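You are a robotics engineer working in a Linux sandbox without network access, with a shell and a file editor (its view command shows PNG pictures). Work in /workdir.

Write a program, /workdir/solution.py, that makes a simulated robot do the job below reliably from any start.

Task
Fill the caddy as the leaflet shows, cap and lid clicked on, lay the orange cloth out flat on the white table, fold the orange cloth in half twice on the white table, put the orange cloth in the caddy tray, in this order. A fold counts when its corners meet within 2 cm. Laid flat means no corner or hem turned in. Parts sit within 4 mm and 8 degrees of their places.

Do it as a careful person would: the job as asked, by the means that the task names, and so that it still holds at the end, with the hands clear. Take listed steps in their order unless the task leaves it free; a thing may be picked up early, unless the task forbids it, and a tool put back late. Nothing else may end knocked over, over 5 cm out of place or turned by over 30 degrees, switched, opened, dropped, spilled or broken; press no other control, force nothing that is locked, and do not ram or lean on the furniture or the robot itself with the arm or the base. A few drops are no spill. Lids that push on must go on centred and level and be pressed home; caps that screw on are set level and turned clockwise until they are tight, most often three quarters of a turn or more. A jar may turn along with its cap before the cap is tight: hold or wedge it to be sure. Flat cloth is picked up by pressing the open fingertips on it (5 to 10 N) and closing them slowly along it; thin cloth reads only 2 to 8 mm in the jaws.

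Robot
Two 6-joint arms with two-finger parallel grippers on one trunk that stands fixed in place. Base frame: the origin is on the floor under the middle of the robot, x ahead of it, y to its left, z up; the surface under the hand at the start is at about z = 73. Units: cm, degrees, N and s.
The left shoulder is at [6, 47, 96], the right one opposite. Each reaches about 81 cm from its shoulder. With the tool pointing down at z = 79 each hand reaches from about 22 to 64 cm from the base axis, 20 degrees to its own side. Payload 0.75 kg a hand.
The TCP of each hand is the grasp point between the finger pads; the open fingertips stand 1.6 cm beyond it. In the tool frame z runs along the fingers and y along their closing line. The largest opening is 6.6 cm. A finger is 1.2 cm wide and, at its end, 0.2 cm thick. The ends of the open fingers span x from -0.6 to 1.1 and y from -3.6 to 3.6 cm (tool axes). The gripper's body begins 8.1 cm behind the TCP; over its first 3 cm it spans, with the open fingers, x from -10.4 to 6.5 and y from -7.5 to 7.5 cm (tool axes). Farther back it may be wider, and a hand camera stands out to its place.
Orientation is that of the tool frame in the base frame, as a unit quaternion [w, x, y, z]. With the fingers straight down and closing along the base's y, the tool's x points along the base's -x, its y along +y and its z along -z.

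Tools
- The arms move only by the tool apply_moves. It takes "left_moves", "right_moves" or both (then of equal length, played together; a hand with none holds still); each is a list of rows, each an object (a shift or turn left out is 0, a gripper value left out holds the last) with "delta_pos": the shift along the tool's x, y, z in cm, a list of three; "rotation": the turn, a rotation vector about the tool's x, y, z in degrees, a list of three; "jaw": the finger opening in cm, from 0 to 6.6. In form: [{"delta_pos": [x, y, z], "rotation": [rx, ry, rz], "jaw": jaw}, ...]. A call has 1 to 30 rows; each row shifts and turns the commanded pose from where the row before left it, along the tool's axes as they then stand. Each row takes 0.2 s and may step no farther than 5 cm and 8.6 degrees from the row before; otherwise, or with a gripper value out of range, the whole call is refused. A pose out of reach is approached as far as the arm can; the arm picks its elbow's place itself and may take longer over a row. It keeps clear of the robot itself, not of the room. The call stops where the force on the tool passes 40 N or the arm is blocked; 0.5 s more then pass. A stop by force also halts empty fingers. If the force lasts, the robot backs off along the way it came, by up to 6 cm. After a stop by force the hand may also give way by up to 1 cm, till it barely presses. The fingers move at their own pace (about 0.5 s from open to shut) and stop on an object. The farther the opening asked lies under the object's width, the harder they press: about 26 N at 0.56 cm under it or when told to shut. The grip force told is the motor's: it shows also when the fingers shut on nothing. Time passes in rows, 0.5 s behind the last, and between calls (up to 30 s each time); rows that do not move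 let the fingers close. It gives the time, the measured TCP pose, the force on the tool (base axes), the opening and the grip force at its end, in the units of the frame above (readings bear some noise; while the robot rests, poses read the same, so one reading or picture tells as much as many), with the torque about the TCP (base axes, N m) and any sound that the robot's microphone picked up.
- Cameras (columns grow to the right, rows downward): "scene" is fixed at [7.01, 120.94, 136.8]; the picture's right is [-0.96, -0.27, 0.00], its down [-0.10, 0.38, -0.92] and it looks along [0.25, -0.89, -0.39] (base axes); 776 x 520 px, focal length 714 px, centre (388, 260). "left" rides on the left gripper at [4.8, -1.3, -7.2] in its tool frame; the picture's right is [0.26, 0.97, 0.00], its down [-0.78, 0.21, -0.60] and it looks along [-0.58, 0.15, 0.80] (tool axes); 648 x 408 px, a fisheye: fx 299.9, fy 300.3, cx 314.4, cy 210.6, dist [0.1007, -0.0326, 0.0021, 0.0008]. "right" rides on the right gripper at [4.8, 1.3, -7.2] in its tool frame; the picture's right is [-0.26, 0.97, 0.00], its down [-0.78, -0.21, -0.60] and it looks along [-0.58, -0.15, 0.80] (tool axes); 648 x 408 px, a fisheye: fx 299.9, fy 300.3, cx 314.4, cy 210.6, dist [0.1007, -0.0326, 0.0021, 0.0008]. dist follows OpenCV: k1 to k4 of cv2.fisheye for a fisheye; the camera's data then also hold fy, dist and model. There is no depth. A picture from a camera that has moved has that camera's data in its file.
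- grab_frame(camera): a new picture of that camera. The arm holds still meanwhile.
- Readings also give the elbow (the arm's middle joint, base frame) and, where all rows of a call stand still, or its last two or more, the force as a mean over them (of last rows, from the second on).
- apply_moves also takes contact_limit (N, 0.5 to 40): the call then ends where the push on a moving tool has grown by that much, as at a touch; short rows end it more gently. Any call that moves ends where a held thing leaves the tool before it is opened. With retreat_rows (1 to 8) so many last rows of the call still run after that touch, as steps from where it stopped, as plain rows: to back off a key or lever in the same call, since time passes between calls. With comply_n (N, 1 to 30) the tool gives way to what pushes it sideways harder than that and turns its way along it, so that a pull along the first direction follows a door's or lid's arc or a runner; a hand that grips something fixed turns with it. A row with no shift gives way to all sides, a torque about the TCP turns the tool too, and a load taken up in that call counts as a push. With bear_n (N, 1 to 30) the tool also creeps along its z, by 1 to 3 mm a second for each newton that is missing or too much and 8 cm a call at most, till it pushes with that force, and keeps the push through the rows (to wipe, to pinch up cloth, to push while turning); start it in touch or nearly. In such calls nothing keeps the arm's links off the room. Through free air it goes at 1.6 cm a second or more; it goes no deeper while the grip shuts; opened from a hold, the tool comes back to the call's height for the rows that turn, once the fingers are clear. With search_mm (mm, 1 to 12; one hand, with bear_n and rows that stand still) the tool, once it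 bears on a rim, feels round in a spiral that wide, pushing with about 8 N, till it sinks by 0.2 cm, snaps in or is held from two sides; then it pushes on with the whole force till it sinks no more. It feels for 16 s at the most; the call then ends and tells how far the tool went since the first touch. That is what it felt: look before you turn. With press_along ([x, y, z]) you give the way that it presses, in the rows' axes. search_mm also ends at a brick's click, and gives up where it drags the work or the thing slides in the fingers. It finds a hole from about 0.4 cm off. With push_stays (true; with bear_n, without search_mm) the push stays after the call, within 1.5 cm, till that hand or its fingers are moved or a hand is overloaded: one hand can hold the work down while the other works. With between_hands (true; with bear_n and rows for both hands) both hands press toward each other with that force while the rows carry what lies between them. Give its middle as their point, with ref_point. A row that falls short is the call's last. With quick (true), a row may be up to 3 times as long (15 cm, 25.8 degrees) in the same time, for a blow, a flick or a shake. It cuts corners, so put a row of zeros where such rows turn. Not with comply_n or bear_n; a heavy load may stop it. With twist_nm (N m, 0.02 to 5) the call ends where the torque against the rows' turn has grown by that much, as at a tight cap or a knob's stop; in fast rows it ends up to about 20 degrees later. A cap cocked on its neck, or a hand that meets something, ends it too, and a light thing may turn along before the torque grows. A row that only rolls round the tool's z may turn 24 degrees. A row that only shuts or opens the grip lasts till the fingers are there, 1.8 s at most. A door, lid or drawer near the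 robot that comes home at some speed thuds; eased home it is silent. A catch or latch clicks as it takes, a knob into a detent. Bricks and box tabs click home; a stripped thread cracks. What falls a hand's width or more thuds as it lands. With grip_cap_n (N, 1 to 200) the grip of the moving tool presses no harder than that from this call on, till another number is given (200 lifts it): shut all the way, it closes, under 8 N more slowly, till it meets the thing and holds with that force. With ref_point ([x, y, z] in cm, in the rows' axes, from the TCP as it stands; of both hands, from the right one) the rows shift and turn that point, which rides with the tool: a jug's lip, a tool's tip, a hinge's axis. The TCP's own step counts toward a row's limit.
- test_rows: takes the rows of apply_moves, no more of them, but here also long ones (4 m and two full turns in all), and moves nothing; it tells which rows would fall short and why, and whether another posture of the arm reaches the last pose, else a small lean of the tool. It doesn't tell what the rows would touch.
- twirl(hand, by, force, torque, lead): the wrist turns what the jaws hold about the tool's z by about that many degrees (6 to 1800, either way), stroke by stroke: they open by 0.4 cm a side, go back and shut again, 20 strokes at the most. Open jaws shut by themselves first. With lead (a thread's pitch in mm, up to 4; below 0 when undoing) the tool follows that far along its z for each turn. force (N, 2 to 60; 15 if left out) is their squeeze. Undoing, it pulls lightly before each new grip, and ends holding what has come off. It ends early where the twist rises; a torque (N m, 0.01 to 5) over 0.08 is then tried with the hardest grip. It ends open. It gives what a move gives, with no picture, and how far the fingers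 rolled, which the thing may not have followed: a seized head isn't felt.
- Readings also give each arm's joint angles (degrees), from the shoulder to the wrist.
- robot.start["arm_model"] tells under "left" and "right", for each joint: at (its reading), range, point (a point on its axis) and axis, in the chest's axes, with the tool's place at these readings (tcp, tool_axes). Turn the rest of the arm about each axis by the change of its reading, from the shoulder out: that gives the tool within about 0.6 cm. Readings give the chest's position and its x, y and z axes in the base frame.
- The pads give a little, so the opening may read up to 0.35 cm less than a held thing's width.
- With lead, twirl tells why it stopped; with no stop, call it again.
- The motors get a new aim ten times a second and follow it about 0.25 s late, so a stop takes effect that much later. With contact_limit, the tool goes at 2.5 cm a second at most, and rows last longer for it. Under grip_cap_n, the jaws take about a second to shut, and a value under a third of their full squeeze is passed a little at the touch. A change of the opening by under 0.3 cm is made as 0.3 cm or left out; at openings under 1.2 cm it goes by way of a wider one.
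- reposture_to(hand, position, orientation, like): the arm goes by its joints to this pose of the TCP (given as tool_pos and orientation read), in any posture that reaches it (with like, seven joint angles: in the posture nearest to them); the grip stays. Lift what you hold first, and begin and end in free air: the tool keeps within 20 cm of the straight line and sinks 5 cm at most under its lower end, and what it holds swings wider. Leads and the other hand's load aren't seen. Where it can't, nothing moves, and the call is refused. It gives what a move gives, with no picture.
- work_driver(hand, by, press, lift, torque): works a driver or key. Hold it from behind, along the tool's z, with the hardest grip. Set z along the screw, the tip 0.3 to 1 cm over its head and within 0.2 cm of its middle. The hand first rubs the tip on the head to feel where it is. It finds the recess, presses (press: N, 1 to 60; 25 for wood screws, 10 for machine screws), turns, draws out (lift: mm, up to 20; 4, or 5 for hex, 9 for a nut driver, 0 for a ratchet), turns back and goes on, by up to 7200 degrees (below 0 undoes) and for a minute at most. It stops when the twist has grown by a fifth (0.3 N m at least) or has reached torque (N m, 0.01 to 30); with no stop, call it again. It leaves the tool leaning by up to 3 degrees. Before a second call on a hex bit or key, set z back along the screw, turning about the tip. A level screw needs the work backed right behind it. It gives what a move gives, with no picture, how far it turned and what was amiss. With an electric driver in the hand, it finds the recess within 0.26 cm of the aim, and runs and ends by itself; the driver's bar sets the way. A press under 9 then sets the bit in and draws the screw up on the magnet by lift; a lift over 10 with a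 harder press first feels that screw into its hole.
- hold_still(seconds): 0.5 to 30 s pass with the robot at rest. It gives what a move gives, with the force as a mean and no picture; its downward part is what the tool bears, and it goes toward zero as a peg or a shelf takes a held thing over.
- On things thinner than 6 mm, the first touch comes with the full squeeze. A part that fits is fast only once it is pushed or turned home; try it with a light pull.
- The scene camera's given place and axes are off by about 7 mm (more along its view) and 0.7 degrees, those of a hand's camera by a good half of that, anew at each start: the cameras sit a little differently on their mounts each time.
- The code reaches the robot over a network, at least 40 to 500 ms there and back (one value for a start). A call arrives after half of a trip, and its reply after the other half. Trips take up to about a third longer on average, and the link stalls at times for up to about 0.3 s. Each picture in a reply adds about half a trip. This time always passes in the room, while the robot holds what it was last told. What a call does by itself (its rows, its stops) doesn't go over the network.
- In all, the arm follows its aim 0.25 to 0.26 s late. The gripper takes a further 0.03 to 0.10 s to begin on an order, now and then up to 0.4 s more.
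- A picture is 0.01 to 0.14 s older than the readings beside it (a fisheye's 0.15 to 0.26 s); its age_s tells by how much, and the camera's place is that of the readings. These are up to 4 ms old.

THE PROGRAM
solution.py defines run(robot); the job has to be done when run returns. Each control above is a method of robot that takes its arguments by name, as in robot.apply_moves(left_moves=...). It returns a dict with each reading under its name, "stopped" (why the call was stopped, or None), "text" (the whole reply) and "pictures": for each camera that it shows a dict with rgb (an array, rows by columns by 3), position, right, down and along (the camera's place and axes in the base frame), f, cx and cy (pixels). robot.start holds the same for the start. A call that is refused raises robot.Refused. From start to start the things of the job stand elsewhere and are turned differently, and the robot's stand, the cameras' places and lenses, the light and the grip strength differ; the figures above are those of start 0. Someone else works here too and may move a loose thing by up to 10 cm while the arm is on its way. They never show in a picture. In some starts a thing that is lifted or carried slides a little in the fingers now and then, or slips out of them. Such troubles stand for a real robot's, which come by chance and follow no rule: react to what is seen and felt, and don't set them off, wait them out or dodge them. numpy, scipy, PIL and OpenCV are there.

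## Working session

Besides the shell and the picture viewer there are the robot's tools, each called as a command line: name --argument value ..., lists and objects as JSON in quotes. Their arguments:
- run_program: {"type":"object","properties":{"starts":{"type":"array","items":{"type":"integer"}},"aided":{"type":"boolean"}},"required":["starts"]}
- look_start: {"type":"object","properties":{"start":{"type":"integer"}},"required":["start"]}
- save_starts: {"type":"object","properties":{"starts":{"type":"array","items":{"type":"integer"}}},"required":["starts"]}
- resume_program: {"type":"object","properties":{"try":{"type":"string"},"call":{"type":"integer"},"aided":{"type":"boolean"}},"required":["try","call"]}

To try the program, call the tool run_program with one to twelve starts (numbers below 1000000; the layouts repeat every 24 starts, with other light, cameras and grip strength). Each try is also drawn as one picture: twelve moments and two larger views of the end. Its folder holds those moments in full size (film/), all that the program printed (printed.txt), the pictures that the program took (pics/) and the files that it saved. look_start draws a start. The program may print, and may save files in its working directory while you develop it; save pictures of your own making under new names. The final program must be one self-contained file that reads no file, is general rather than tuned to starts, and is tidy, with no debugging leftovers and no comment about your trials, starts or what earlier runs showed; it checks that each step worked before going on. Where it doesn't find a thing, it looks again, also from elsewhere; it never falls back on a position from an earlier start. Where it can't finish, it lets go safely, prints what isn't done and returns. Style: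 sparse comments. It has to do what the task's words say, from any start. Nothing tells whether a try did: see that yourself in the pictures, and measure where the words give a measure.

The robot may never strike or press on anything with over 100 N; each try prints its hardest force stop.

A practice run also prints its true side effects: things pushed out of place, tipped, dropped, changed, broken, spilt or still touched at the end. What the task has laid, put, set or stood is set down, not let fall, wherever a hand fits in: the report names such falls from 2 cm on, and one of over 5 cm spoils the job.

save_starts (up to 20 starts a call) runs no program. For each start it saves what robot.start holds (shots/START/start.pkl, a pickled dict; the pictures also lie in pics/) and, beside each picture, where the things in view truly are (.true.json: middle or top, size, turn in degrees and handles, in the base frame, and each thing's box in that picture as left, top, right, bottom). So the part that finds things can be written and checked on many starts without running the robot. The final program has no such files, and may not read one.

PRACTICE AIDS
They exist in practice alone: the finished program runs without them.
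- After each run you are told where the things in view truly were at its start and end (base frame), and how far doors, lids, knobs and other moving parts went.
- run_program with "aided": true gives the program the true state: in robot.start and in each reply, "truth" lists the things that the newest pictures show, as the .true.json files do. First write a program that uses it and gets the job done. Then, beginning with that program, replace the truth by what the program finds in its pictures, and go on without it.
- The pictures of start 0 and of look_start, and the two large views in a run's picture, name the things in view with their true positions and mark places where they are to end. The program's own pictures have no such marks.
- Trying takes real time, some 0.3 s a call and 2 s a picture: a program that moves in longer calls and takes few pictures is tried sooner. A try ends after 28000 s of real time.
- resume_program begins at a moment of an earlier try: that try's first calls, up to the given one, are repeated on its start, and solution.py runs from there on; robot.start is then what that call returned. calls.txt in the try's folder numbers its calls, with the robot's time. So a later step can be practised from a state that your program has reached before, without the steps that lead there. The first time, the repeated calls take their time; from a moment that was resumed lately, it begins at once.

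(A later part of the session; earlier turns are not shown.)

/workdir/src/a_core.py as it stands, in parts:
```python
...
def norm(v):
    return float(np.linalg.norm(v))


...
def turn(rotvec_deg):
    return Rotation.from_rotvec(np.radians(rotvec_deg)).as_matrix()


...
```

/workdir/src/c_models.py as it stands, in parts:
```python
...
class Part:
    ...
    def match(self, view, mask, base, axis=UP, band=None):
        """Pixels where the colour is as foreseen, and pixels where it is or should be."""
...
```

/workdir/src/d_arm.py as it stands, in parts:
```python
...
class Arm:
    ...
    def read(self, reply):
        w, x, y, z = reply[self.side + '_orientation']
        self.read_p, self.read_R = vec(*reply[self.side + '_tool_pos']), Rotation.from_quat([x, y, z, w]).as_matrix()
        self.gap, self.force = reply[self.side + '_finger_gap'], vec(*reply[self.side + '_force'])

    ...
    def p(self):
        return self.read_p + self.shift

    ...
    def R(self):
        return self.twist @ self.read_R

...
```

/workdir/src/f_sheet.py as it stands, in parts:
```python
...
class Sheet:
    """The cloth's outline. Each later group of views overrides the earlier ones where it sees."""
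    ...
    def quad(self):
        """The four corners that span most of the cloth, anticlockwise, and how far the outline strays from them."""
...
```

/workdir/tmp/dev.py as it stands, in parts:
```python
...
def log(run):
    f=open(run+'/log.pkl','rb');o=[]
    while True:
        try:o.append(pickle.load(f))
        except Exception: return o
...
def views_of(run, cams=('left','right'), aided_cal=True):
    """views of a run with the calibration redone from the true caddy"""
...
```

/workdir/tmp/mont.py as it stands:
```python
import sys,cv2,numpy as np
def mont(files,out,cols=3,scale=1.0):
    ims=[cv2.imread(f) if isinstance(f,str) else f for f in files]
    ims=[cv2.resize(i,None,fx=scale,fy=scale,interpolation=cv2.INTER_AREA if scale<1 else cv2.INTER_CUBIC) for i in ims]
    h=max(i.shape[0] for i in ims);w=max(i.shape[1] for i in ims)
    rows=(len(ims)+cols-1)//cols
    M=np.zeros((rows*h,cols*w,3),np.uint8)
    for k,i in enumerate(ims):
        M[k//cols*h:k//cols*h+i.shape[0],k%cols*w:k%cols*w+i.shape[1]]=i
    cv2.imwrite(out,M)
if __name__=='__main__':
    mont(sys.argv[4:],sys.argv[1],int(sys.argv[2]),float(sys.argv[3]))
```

View /workdir/tmp/m.png

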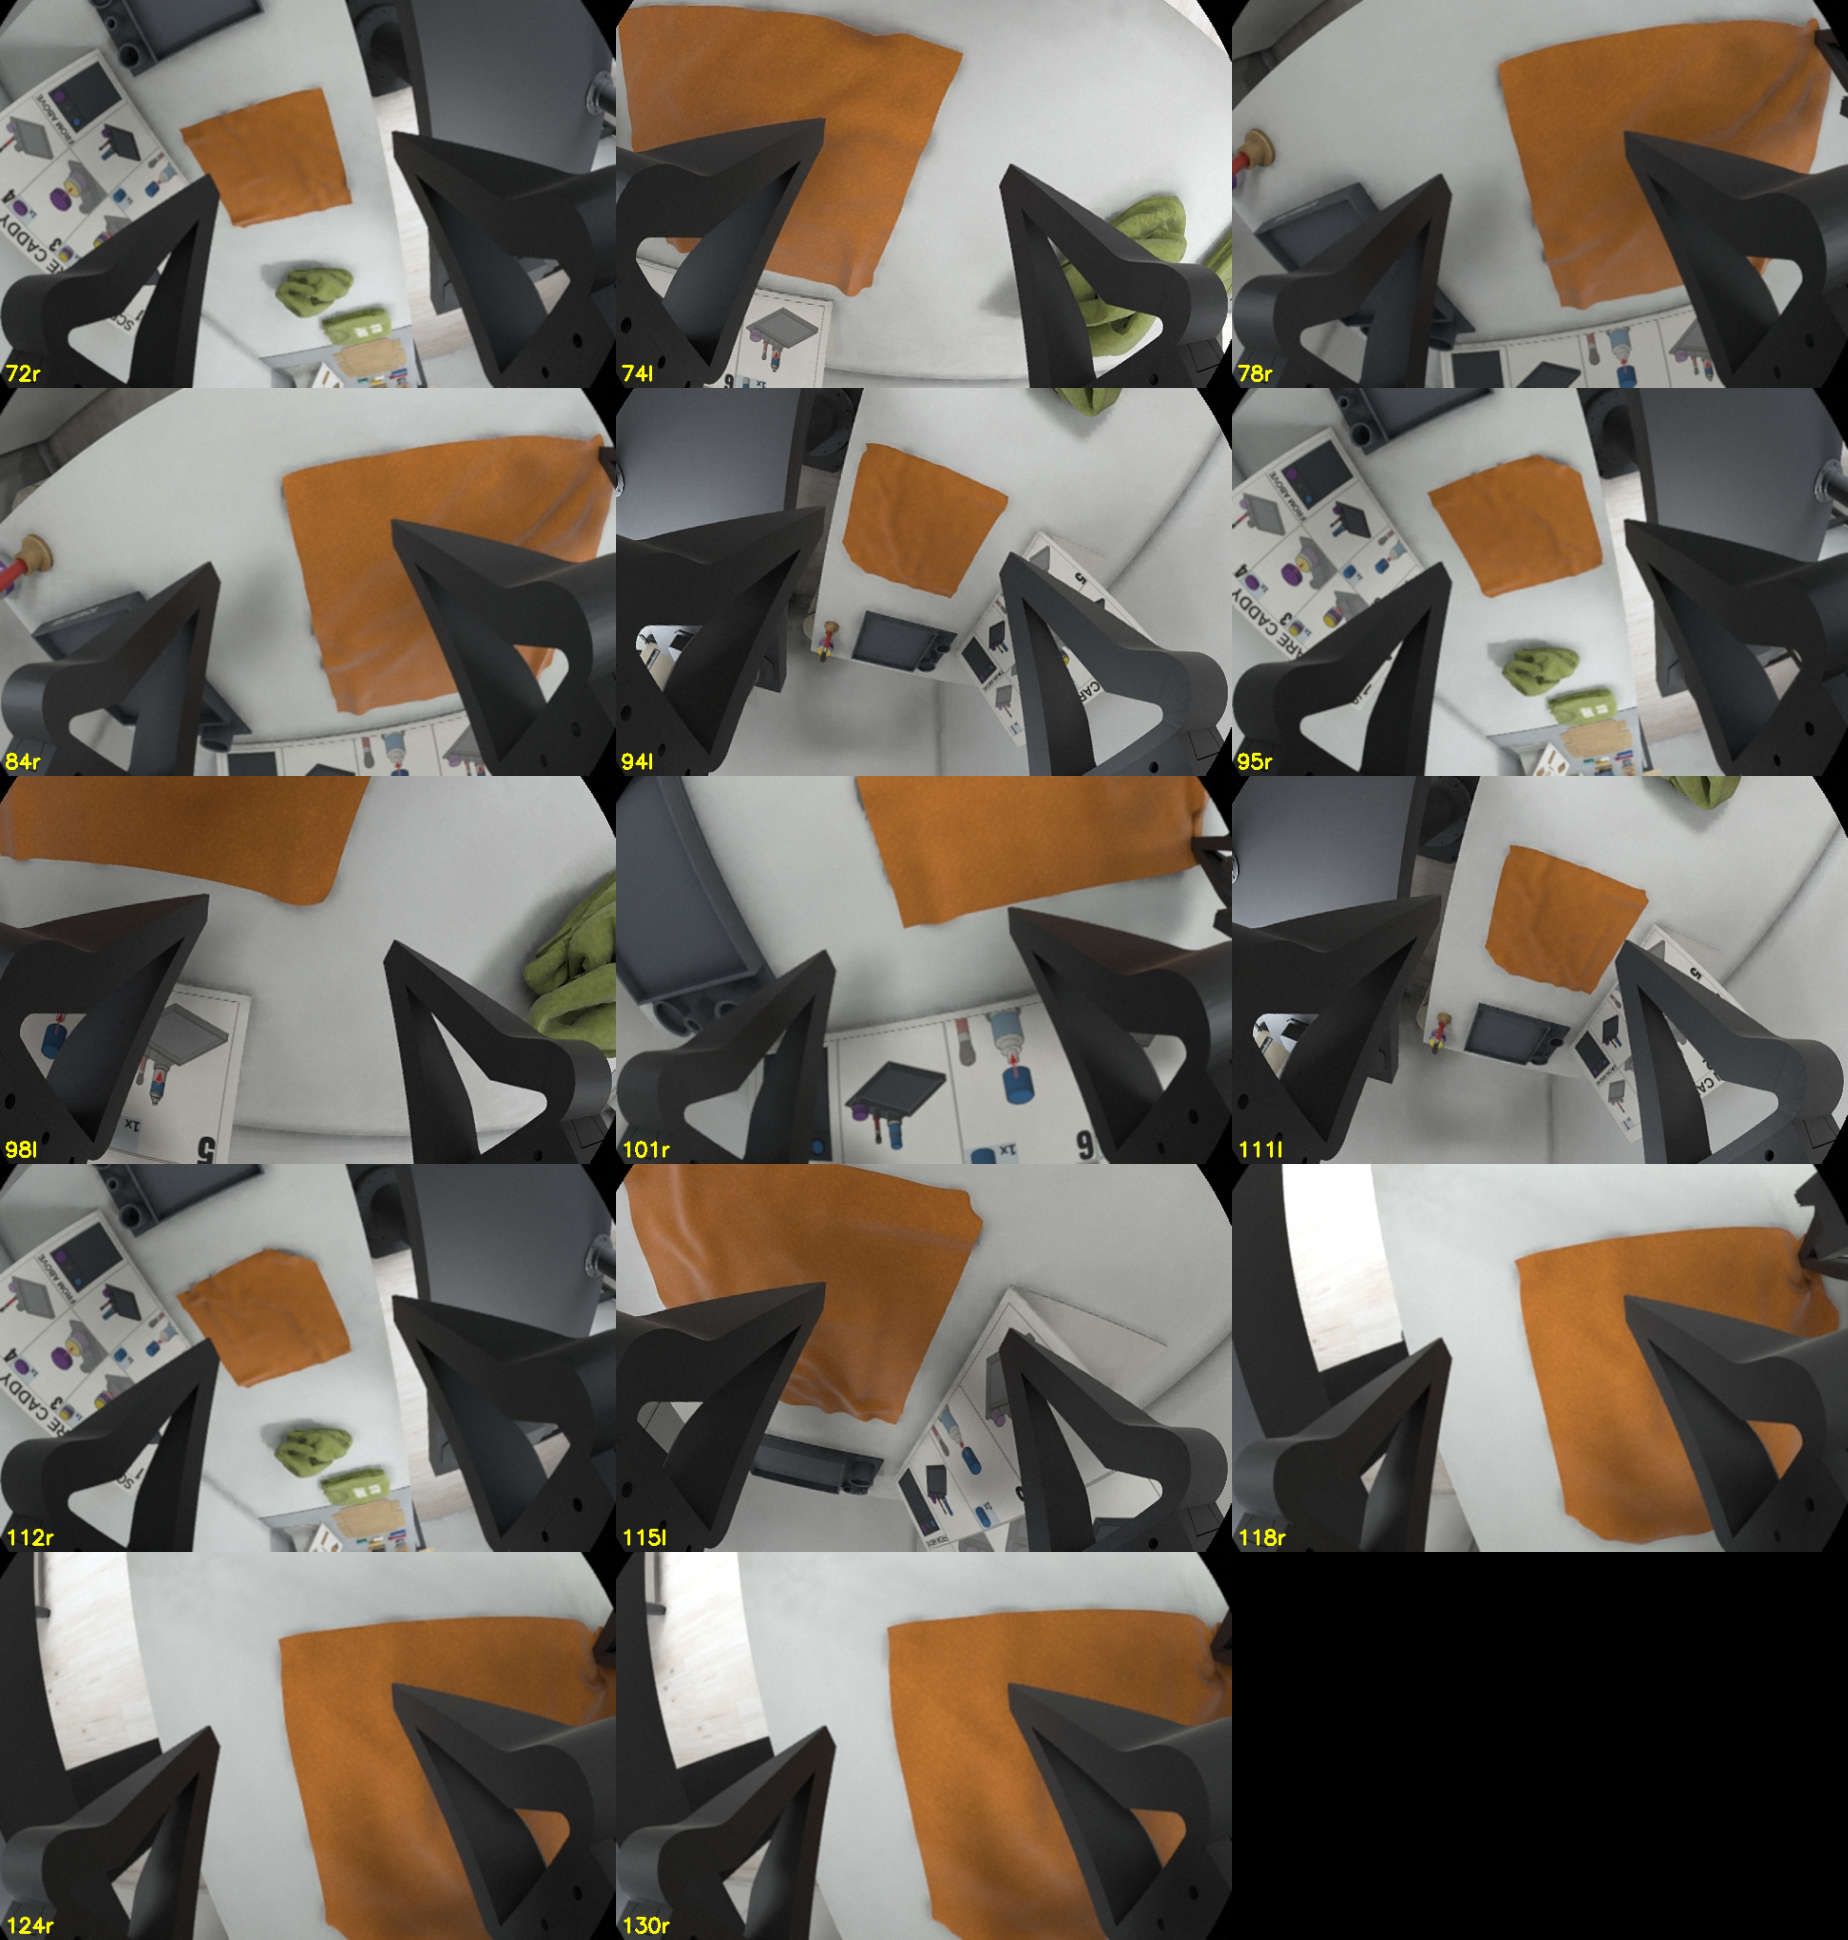

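```bash
cd /workdir && cat > tmp/a4.py <<'E'
exec(open('/workdir/tmp/dev.py').read())
import re
out=[]
for run in sorted(glob.glob(f'runs/{sys.argv[1]}_start*')):
    N=open(run+'/notes.txt').read().split('\n'); L={e[0]:e for e in log(run)}; E={}
    for l in N:
        m=re.match(r'([RL]) True \[(.*?)\]',l)
        if m: E[m[1].lower()]=turn(np.array(m[2].split(),float))
        m=re.match(r'(\d+)\s+pinch (\w) (\d).*off \[(.*?)\] yaw (\S+) lean (\S+) op (\S+) margin (\S+) GAP (\S+)',l)
        if m:
            side={'l':'left','r':'right'}[m[2]]; r=L[int(m[1])][3]; w,x,y,z=r[side+'_orientation']; R=E[m[2]]@Rotation.from_quat([x,y,z,w]).as_matrix()
            out.append((run.split('start')[1],m[1],m[2],m[3],np.degrees(R[2,1]),float(m[6]),float(m[8]),float(m[4].split()[2]),float(m[9])))
for a in '012':
    for ok in (0,1):
        o=[x for x in out if x[3]==a and (x[8]>0.08)==ok]
        print('attempt',a,'ok',ok,len(o)); print('  '+' '.join('%s%s:%+.1f/%d/m%.1f'%(x[0],x[2],x[4],x[5],x[6]) for x in o))
E
python3 tmp/a4.py 009
```

```text
attempt 0 ok 0 23
  0l:-0.4/0/m1.9 0r:+0.3/3/m0.7 0l:+0.0/0/m0.2 0r:+0.2/0/m0.8 1l:-1.0/0/m1.1 1r:+0.9/9/m1.1 1r:-0.6/15/m1.6 10r:+0.1/0/m0.5 10r:-0.3/0/m0.4 10r:-0.2/27/m0.7 14l:+0.1/0/m0.8 14r:-0.3/0/m0.3 14l:-0.2/33/m0.9 14r:-0.1/0/m0.6 2r:-0.0/24/m1.6 2r:+0.3/0/m0.7 2r:-0.6/6/m0.8 3r:-0.0/30/m1.0 8r:-0.1/0/m0.6 8l:-0.3/6/m0.6 8l:-1.6/0/m1.7 8r:-0.3/3/m1.3 9l:-0.2/0/m0.8
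attempt 0 ok 1 53
  0l:-0.6/0/m1.2 0l:+0.3/0/m0.7 0r:+0.2/24/m1.0 0l:+0.2/0/m0.9 0r:-0.4/9/m0.2 1r:+0.8/0/m0.7 1l:-0.9/30/m1.4 1r:+0.0/0/m1.1 1l:+0.1/0/m1.3 1l:+0.1/21/m1.0 1r:+0.2/12/m0.8 10l:-0.7/33/m1.0 10r:-0.6/0/m0.7 10l:-0.2/0/m1.1 10l:-0.3/0/m0.5 10l:+0.1/3/m1.0 10r:+0.0/3/m0.9 10l:-0.2/15/m1.2 14l:-0.5/12/m1.4 14r:+1.3/0/m1.5 14l:-0.1/0/m0.8 14r:-0.5/0/m0.0 14l:+1.1/0/m0.4 14r:-0.4/9/m0.6 2l:-0.7/27/m0.7 2l:+0.6/0/m0.3 2r:+0.4/9/m1.0 2l:-0.4/0/m0.7 2l:+0.2/0/m0.5 2l:+0.0/0/m0.4 2r:-0.4/0/m0.5 3l:-0.4/36/m0.3 3r:+0.3/24/m0.9 3l:-1.6/0/m2.0 3r:+1.6/0/m1.4 3l:-0.2/0/m0.6 3l:-0.4/0/m1.1 3r:+0.9/9/m0.6 3l:+0.4/0/m0.6 8l:-0.5/33/m0.9 8r:-0.7/15/m0.5 8l:-0.6/9/m1.1 8r:-0.1/0/m0.7 8l:+0.3/0/m0.8 8r:-0.2/0/m0.8 9r:+0.7/21/m0.4 9l:-1.4/12/m1.3 9r:-0.1/0/m0.9 9l:+0.4/0/m0.6 9r:+0.4/0/m0.6 9l:-0.1/0/m0.6 9r:-0.3/0/m0.5 9r:-0.1/0/m0.6
attempt 1 ok 0 6
  0r:-0.0/3/m1.2 1r:+0.2/9/m1.4 10r:+0.4/27/m1.4 14l:+0.4/30/m1.2 2r:-0.0/21/m1.1 8l:+0.1/9/m0.7
attempt 1 ok 1 17
  0l:-0.2/0/m2.0 0l:-0.2/0/m1.1 0r:+0.5/0/m1.2 1l:-0.2/0/m1.1 1r:+0.3/12/m0.8 10r:+0.5/0/m1.1 10r:+0.1/0/m0.9 14l:-0.2/0/m1.0 14r:+1.0/0/m1.1 14r:+0.3/0/m1.0 2r:+0.4/0/m1.1 2r:+0.5/6/m1.4 3r:-0.1/27/m0.9 8r:+0.1/0/m1.2 8l:+0.1/0/m0.9 8r:-0.0/3/m1.0 9l:-0.0/0/m0.8
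attempt 2 ok 0 3
  1r:-0.1/9/m1.6 10r:+0.0/27/m1.3 14l:+0.0/33/m1.4
attempt 2 ok 1 3
  0r:+0.1/3/m1.4 2r:-0.2/18/m1.6 8l:-0.3/12/m1.4
```

```bash
cd /workdir && grep -H STOP runs/009_*/notes.txt | cut -c1-120; cat > tmp/a5.py <<'E'
exec(open('/workdir/tmp/dev.py').read())
L={e[0]:e for e in log('runs/009_start3')}
for n in (22,23,24,25,26,36):
    r=L[n][3]; print(n,r['left_tool_pos'],r['left_joint angles'],r['right_tool_pos'],r['right_joint angles'],r['stopped']); print('   ',[l for l in r['text'].split('\n') if 'reach' in l or 'clear' in l])
print(sorted(L[0][3].keys()))
E
python3 tmp/a5.py; cat runs/009_start4/notes.txt; cat runs/009_start1/notes.txt | cut -c1-140 | head -20
```

```text
runs/009_start1/notes.txt:15 STOP stopped in row 6 (right hand): the held thing left the tool; the commanded pose is now
runs/009_start1/notes.txt:39 STOP stopped in row 18 (right hand): the held thing left the tool; the commanded pose is no
runs/009_start3/notes.txt:25 STOP right hand out of re
runs/009_start3/notes.txt:26 STOP left hand out of rea
runs/009_start3/notes.txt:27 STOP left hand out of rea
runs/009_start3/notes.txt:28 STOP left hand out of rea
runs/009_start3/notes.txt:36 STOP right hand out of re
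runs/009_start3/notes.txt:37 STOP right hand out of re
runs/009_start4/notes.txt:11 STOP left hand out of rea
runs/009_start4/notes.txt:13 STOP left hand out of rea
runs/009_start4/notes.txt:14 STOP stopped in row 2 (left hand): the arm was blocked (hand on the other arm); the command
runs/009_start8/notes.txt:15 STOP left hand out of rea
runs/009_start8/notes.txt:87 STOP stopped in row 4 (right hand): the held thing left the tool; the commanded pose is now
22 [53.13, -1.54, 74.01] [38.9, 68.4, 0.0, 45.2, 38.3, 41.4, 108.3] [57.77, -4.94, 75.46] [42.0, 65.9, 0.0, 42.6, -13.2, 47.1, 26.2] None
    []
23 [60.59, 4.23, 102.87] [37.3, 47.2, 0.0, 32.6, 3.1, 56.5, 89.6] [61.29, -4.97, 102.54] [37.5, 47.5, 0.0, 32.6, -0.9, 56.4, 48.1] None
    []
24 [59.61, 4.4, 104.3] [37.7, 46.7, 0.0, 30.1, 3.1, 61.2, 88.9] [60.7, -5.04, 103.09] [37.5, 46.2, 0.0, 33.7, -0.1, 57.2, 47.7] None
    []
25 [41.52, 4.93, 80.05] [50.3, 47.1, 0.0, 66.7, -1.6, 61.6, 112.0] [41.94, -3.95, 80.38] [50.5, 51.0, 0.0, 58.4, -1.2, 68.6, 67.0] None
    ['right hand out of reach, approached as far as the arm can: row 15 (row 15: the arm would meet the other arm; short by 2.2 cm and 1.0 degrees)']
26 [44.11, 4.92, 79.04] [48.5, 51.9, 0.0, 59.5, -2.2, 64.2, 110.3] [44.54, -4.03, 79.34] [48.6, 55.7, 0.0, 51.1, -1.4, 70.7, 65.2] None
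    ['left hand out of reach, approached as far as the arm can: row 1 (row 1: the arm would meet the other arm; short by 0.4 cm and 0.0 degrees)']
36 [44.1, 7.65, 74.68] [46.6, 51.3, 0.0, 69.9, -2.4, 53.0, 35.1] [41.88, -3.62, 81.89] [51.7, 48.2, 0.0, 60.9, -3.9, 66.4, 46.6] None
    ['right hand out of reach, approached as far as the arm can: row 5 (row 5: the arm would meet the other arm; short by 0.6 cm and 4.0 degrees)']
['arm_model', 'chest axes', 'chest position', 'left_elbow', 'left_finger_gap', 'left_force', 'left_ft_torque', 'left_grasp_force', 'left_joint angles', 'left_orientation', 'left_tool_pos', 'pictures', 'right_elbow', 'right_finger_gap', 'right_force', 'right_ft_torque', 'right_grasp_force', 'right_joint angles', 'right_orientation', 'right_tool_pos', 'stopped', 'text', 'time', 'truth']
R True [-2.41 -1.51  6.28] [ 0.21 -0.47  0.17]
L True [-1.98 -2.47 -0.51] [-0.67 -1.04  0.29]
11 STOP left hand out of rea
13 STOP left hand out of rea
14 STOP stopped in row 2 (left hand): the arm was blocked (hand on the other arm); the commanded p
16 SURVEY 1 t  area 0.14 open 0.26 [38.5 13.6 73.6 43.1  8.2 73.1 56.1  2.9 73.1 51.9 17.5 74.5]
R True [1.43 1.91 1.19] [-0.14 -0.4   0.2 ]
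L True [-1.49  3.76  3.5 ] [ 0.12  0.27 -0.04]
15 STOP stopped in row 6 (right hand): the held thing left the tool; the commanded pose is now the
19 SURVEY 1 t  area 0.25 open 0.30 [ 43.9  -6.1  73.8  48.4 -10.7  73.1  60.1 -19.   73.1  59.4  -6.1  74.7]
  SHAKE
23  pinch r 0 [ 55.82 -15.39] off [0.32 0.15 0.04] yaw -84 lean 0 op 3.0 margin 0.68 GAP 0.21
29 SURVEY 2 t  area 0.22 open 0.25 [ 46.6  -4.7  73.7  43.8 -10.7  76.2  41.3 -15.1  74.7  36.1  -3.   73.1]
33  pinch l 0 [42.35 -7.64] off [ 0.04 -0.56  0.57] yaw -14 lean 30 op 3.0 margin 1.36 GAP 0.18
36  pinch r 0 [ 39.39 -17.37] off [-0.22 -0.19  2.71] yaw -59 lean 0 op 3.0 margin 1.06 GAP 0.18
   stretch 19.0 17.35 0.18 0.18
39 STOP stopped in row 18 (right hand): the held thing left the tool; the commanded pose is now th
44 SURVEY 3 t  area 0.36 open 0.41 [44.1 12.3 73.7 40.2 -1.8 73.2 48.2 -7.4 73.9 46.2 14.1 73.2]
48  pinch l 0 [41.3  10.88] off [ 0.23 -0.23 -0.06] yaw 25 lean 0 op 3.0 margin 1.09 GAP 0.0
53  pinch l 1 [42.1  10.68] off [-0.29 -0.15 -0.08] yaw 25 lean 0 op 3.5 margin 1.15 GAP 0.13
56  pinch r 0 [46.97 -1.47] off [-0.01  0.35  2.49] yaw 25 lean 9 op 3.0 margin 1.1 GAP 0.0
61  pinch r 1 [46.77 -1.47] off [ 0.04 -0.21  2.55] yaw 25 lean 9 op 3.5 margin 1.35 GAP 0.0
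66  pinch r 2 [46.37 -1.47] off [ 0.08 -0.32  2.57] yaw 25 lean 9 op 4.0 margin 1.61 GAP 0.0
72 SURVEY 4 t  area 0.37 open 0.42 [45.5 11.  73.6 40.2 -1.8 73.2 48.3 -7.4 73.8 46.7 14.3 73.2]
76  pinch l 0 [45.67 10.52] off [-0.09  0.25 -0.07] yaw 7 lean 0 op 3.0 margin 1.3 GAP 0.34
79  pinch r 0 [46.52 -1.22] off [-0.58 -0.38 -0.04] yaw -68 lean 15 op 3.0 margin 1.57 GAP 0.0
```

```bash
cd /workdir && cat > tmp/a6.py <<'E'
exec(open('/workdir/tmp/dev.py').read())
for s in (0,2,9,10,14):
    for v in views_of(f'runs/009_start{s}'):
        t=v.T.get('orange cloth')
        if v.p[2]<115 or not t or t['lies_open']<0.79: continue
        S=Sheet([v]); 
        if not S.found: continue
        C=np.array(t['own_corners'])[:,:2]; q,stray=S.quad()
        if q is None: continue
        k=[np.linalg.norm(C-p,axis=1).argmin() for p in q]; d=q-C[k]
        print(s,v.n,v.cam[0],'open',t['lies_open'],'area %.2f'%(S.area/27**2),'stray %.1f'%stray,'sides',np.linalg.norm(q-np.roll(q,1,0),axis=1).round(1),'true',np.linalg.norm(C[k]-np.roll(C[k],1,0),axis=1).round(1),'off',np.median(d,0).round(1))
E
python3 tmp/a6.py
```

```text
0 95 l open 0.95 area 0.95 stray 3.4 sides [25.5 26.4 26.7 26.7] true [25.6 26.2 26.1 26.4] off [0.3 0.4]
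0 96 r open 0.95 area 0.91 stray 5.3 sides [25.9 26.6 25.7 26.6] true [25.6 26.2 26.1 26.4] off [ 1.4 -0.1]
0 123 l open 0.84 area 0.86 stray 1.6 sides [23.9 22.5 27.3 25.9] true [24.9 19.1 26.3 25.2] off [0.4 0.1]
0 124 r open 0.84 area 0.86 stray 1.4 sides [24.8 22.7 26.3 26.7] true [24.9 19.1 26.3 25.2] off [ 1.4 -0.3]
0 140 l open 0.88 area 0.88 stray 2.8 sides [25.7 21.3 27.6 27.9] true [26.  18.4 25.6 26.6] off [0.6 0.3]
0 141 r open 0.88 area 0.86 stray 4.5 sides [26.6 21.8 25.5 27.5] true [26.  18.4 25.6 26.6] off [ 1.6 -0.4]
2 79 l open 0.84 area 0.82 stray 0.8 sides [26.2 23.5 23.7 23.9] true [25.9 21.2 23.7 21.8] off [-2.3  1.1]
2 80 r open 0.84 area 0.83 stray 1.9 sides [27.  24.  22.4 23.9] true [25.9 21.2 23.7 21.8] off [-2.4  1. ]
2 103 l open 0.84 area 0.83 stray 2.0 sides [24.7 23.9 25.6 22.3] true [24.  21.2 26.3 20.1] off [-2.2  0.9]
2 104 r open 0.84 area 0.84 stray 1.1 sides [25.5 23.4 26.  22.1] true [24.  21.2 26.3 20.1] off [-2.4  0.2]
2 125 l open 0.8 area 0.79 stray 2.7 sides [26.4 23.7 23.2 23.5] true [26.6 21.6 23.1 21.2] off [-2.2  1.6]
2 126 r open 0.8 area 0.80 stray 2.6 sides [27.3 24.2 23.7 23. ] true [26.6 21.6 23.1 21.2] off [-2.5  0.3]
2 141 l open 0.8 area 0.80 stray 1.6 sides [24.8 23.1 26.  21. ] true [25.6 21.1 26.7 16.2] off [-2.1  1.3]
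2 142 r open 0.8 area 0.81 stray 0.8 sides [25.6 23.3 26.6 20.9] true [25.6 21.1 26.7 16.2] off [-2.3  0.3]
9 75 l open 0.8 area 0.75 stray 4.7 sides [25.9 22.8 22.3 21.9] true [26.4 19.2 25.5 17.9] off [-1.1  1.2]
9 76 r open 0.8 area 0.82 stray 1.4 sides [27.5 21.7 24.5 21.5] true [26.4 19.2 25.5 17.9] off [-2.8  1. ]
9 93 l open 0.8 area 0.79 stray 1.0 sides [24.7 22.  25.7 21.9] true [26.4 20.6 26.7 18.2] off [-0.7  1.4]
9 94 r open 0.8 area 0.82 stray 1.2 sides [25.3 22.3 26.1 21.9] true [26.4 20.6 26.7 18.2] off [-2.4  0.6]
9 115 l open 0.83 area 0.75 stray 4.7 sides [26.9 21.7 24.4 22.2] true [27.  20.1 25.3 19.9] off [-0.9  1.1]
9 116 r open 0.83 area 0.85 stray 1.3 sides [27.6 22.  24.8 22.1] true [27.  20.1 25.3 19.9] off [-2.8  0.8]
10 71 l open 0.94 area 0.94 stray 1.2 sides [26.6 26.3 23.9 26.8] true [26.7 26.7 25.3 25.9] off [-0.4 -0.2]
10 72 r open 0.94 area 0.95 stray 2.3 sides [26.4 26.7 24.6 27.2] true [26.7 26.7 25.3 25.9] off [0.9 0.5]
10 94 l open 0.94 area 0.95 stray 3.7 sides [21.4 26.7 26.  26.8] true [22.6 22.2 26.8 26.9] off [-0.6  0.4]
10 95 r open 0.94 area 0.96 stray 3.6 sides [21.3 27.  26.7 27.1] true [22.6 22.2 26.8 26.9] off [0.8 1. ]
10 111 l open 0.92 area 0.93 stray 3.6 sides [22.  25.9 24.9 26.8] true [22.5 21.3 25.3 25.7] off [-0.5  0. ]
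10 112 r open 0.92 area 0.92 stray 4.0 sides [21.3 26.2 24.2 26.9] true [22.5 21.3 25.3 25.7] off [1.  0.7]
10 138 l open 0.91 area 0.90 stray 3.8 sides [21.7 26.7 24.6 25.4] true [22.9 21.8 25.2 24. ] off [-0.6  0.1]
10 139 r open 0.91 area 0.89 stray 4.1 sides [21.3 27.  24.8 25.5] true [22.9 21.8 25.2 24. ] off [0.8 0.9]
14 57 l open 0.92 area 0.97 stray 2.2 sides [24.5 27.4 25.4 27. ] true [24.3 26.2 25.2 25.3] off [ 0.6 -2.1]
14 58 r open 0.92 area 0.94 stray 1.9 sides [25.6 27.  24.8 26. ] true [24.3 26.2 25.2 25.3] off [ 0.1 -0.1]
14 120 l open 0.8 area 0.86 stray 2.2 sides [24.2 22.8 28.1 23.1] true [24.  20.  27.1 16.9] off [ 1.4 -2.1]
14 121 r open 0.8 area 0.83 stray 2.2 sides [23.9 22.4 27.6 22.7] true [24.  20.  27.1 16.9] off [1.4 0.1]
14 136 l open 0.81 area 0.85 stray 2.5 sides [24.7 24.  25.6 22.4] true [24.4 21.2 26.2 16.9] off [ 1.6 -2.6]
14 137 r open 0.81 area 0.84 stray 2.3 sides [24.3 23.4 25.4 22. ] true [24.4 21.2 26.2 16.9] off [ 1.4 -0. ]
```

```bash
cd /workdir && cat > tmp/a5.py <<'E'
exec(open('/workdir/tmp/dev.py').read())
L={e[0]:e for e in log('runs/009_start10')}
for n in (59,62): print([l for l in L[n][3]['text'].split('\n') if not l.startswith(('left_','right_'))], [k for k in L[n][3] if not k.startswith(('left_','right_'))])
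print(L[54][1],list(L[54][3].keys()),L[54][3]['text'])
print(log('runs/009_start8')[87][3]['stopped']); print(log('runs/009_start4')[14][3]['stopped'])
for n in (52,53,54,55): print(n,L[n][1])
E
python3 tmp/a5.py; sed -n 52,57p runs/009_start10/calls.txt; head -2 runs/009_start10/notes.txt; grep SURVEY runs/009_start14/notes.txt | cut -c1-50
```

```text
['time: 133.9', "left joints allow a turn about the tool's z of: [220.0, -130.0]", 'chest position: [-0.01, -0.01, 95.99]', 'chest axes: [[1.0, 0.0, 0.0001], [0.0, 1.0, 0.0], [-0.0001, 0.0, 1.0]]'] ['stopped', 'text', 'time', "left joints allow a turn about the tool's z of", 'chest position', 'chest axes', 'truth', 'pictures']
['time: 144.3', "right joints allow a turn about the tool's z of: [110.0, -230.0]", 'chest position: [-0.01, -0.01, 95.99]', 'chest axes: [[1.0, 0.0, 0.0002], [0.0, 1.0, 0.0], [-0.0002, 0.0, 1.0]]'] ['stopped', 'text', 'time', "right joints allow a turn about the tool's z of", 'chest position', 'chest axes', 'truth', 'pictures']
grab_frame ['stopped', 'text', 'taken', 'truth', 'pictures'] taken
stopped in row 4 (right hand): the held thing left the tool; the commanded pose is now the measured one
stopped in row 2 (left hand): the arm was blocked (hand on the other arm); the commanded pose is now the measured one
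52 apply_moves
53 apply_moves
54 grab_frame
55 grab_frame
52 118.7 s apply_moves
53 122.8 s apply_moves
54 123.0 s grab_frame
55 123.4 s grab_frame
56 127.7 s apply_moves
57 127.9 s grab_frame
R True [ 0.99  0.3  -1.1 ] [-0.23 -0.06  0.03]
L True [-0.82  2.65  4.35] [ 0.02  0.14 -0.04]
15 SURVEY 1 t  area 0.18 open 0.24 [37.   0.9 73.5
29 SURVEY 2 t  area 0.33 open 0.41 [38.4  6.3 73.1
43 SURVEY 3 t  area 0.8 open 0.92 [32.2 -8.4 73.1 
67 SURVEY 4 t  area 0.68 open 0.77 [26.6 -7.1 73.1
95 SURVEY 5 t  area 0.7 open 0.80 [28.1 -9.5 73.2 
109 SURVEY 6 t  area 0.71 open 0.81 [35.7 -6.3 73.
```

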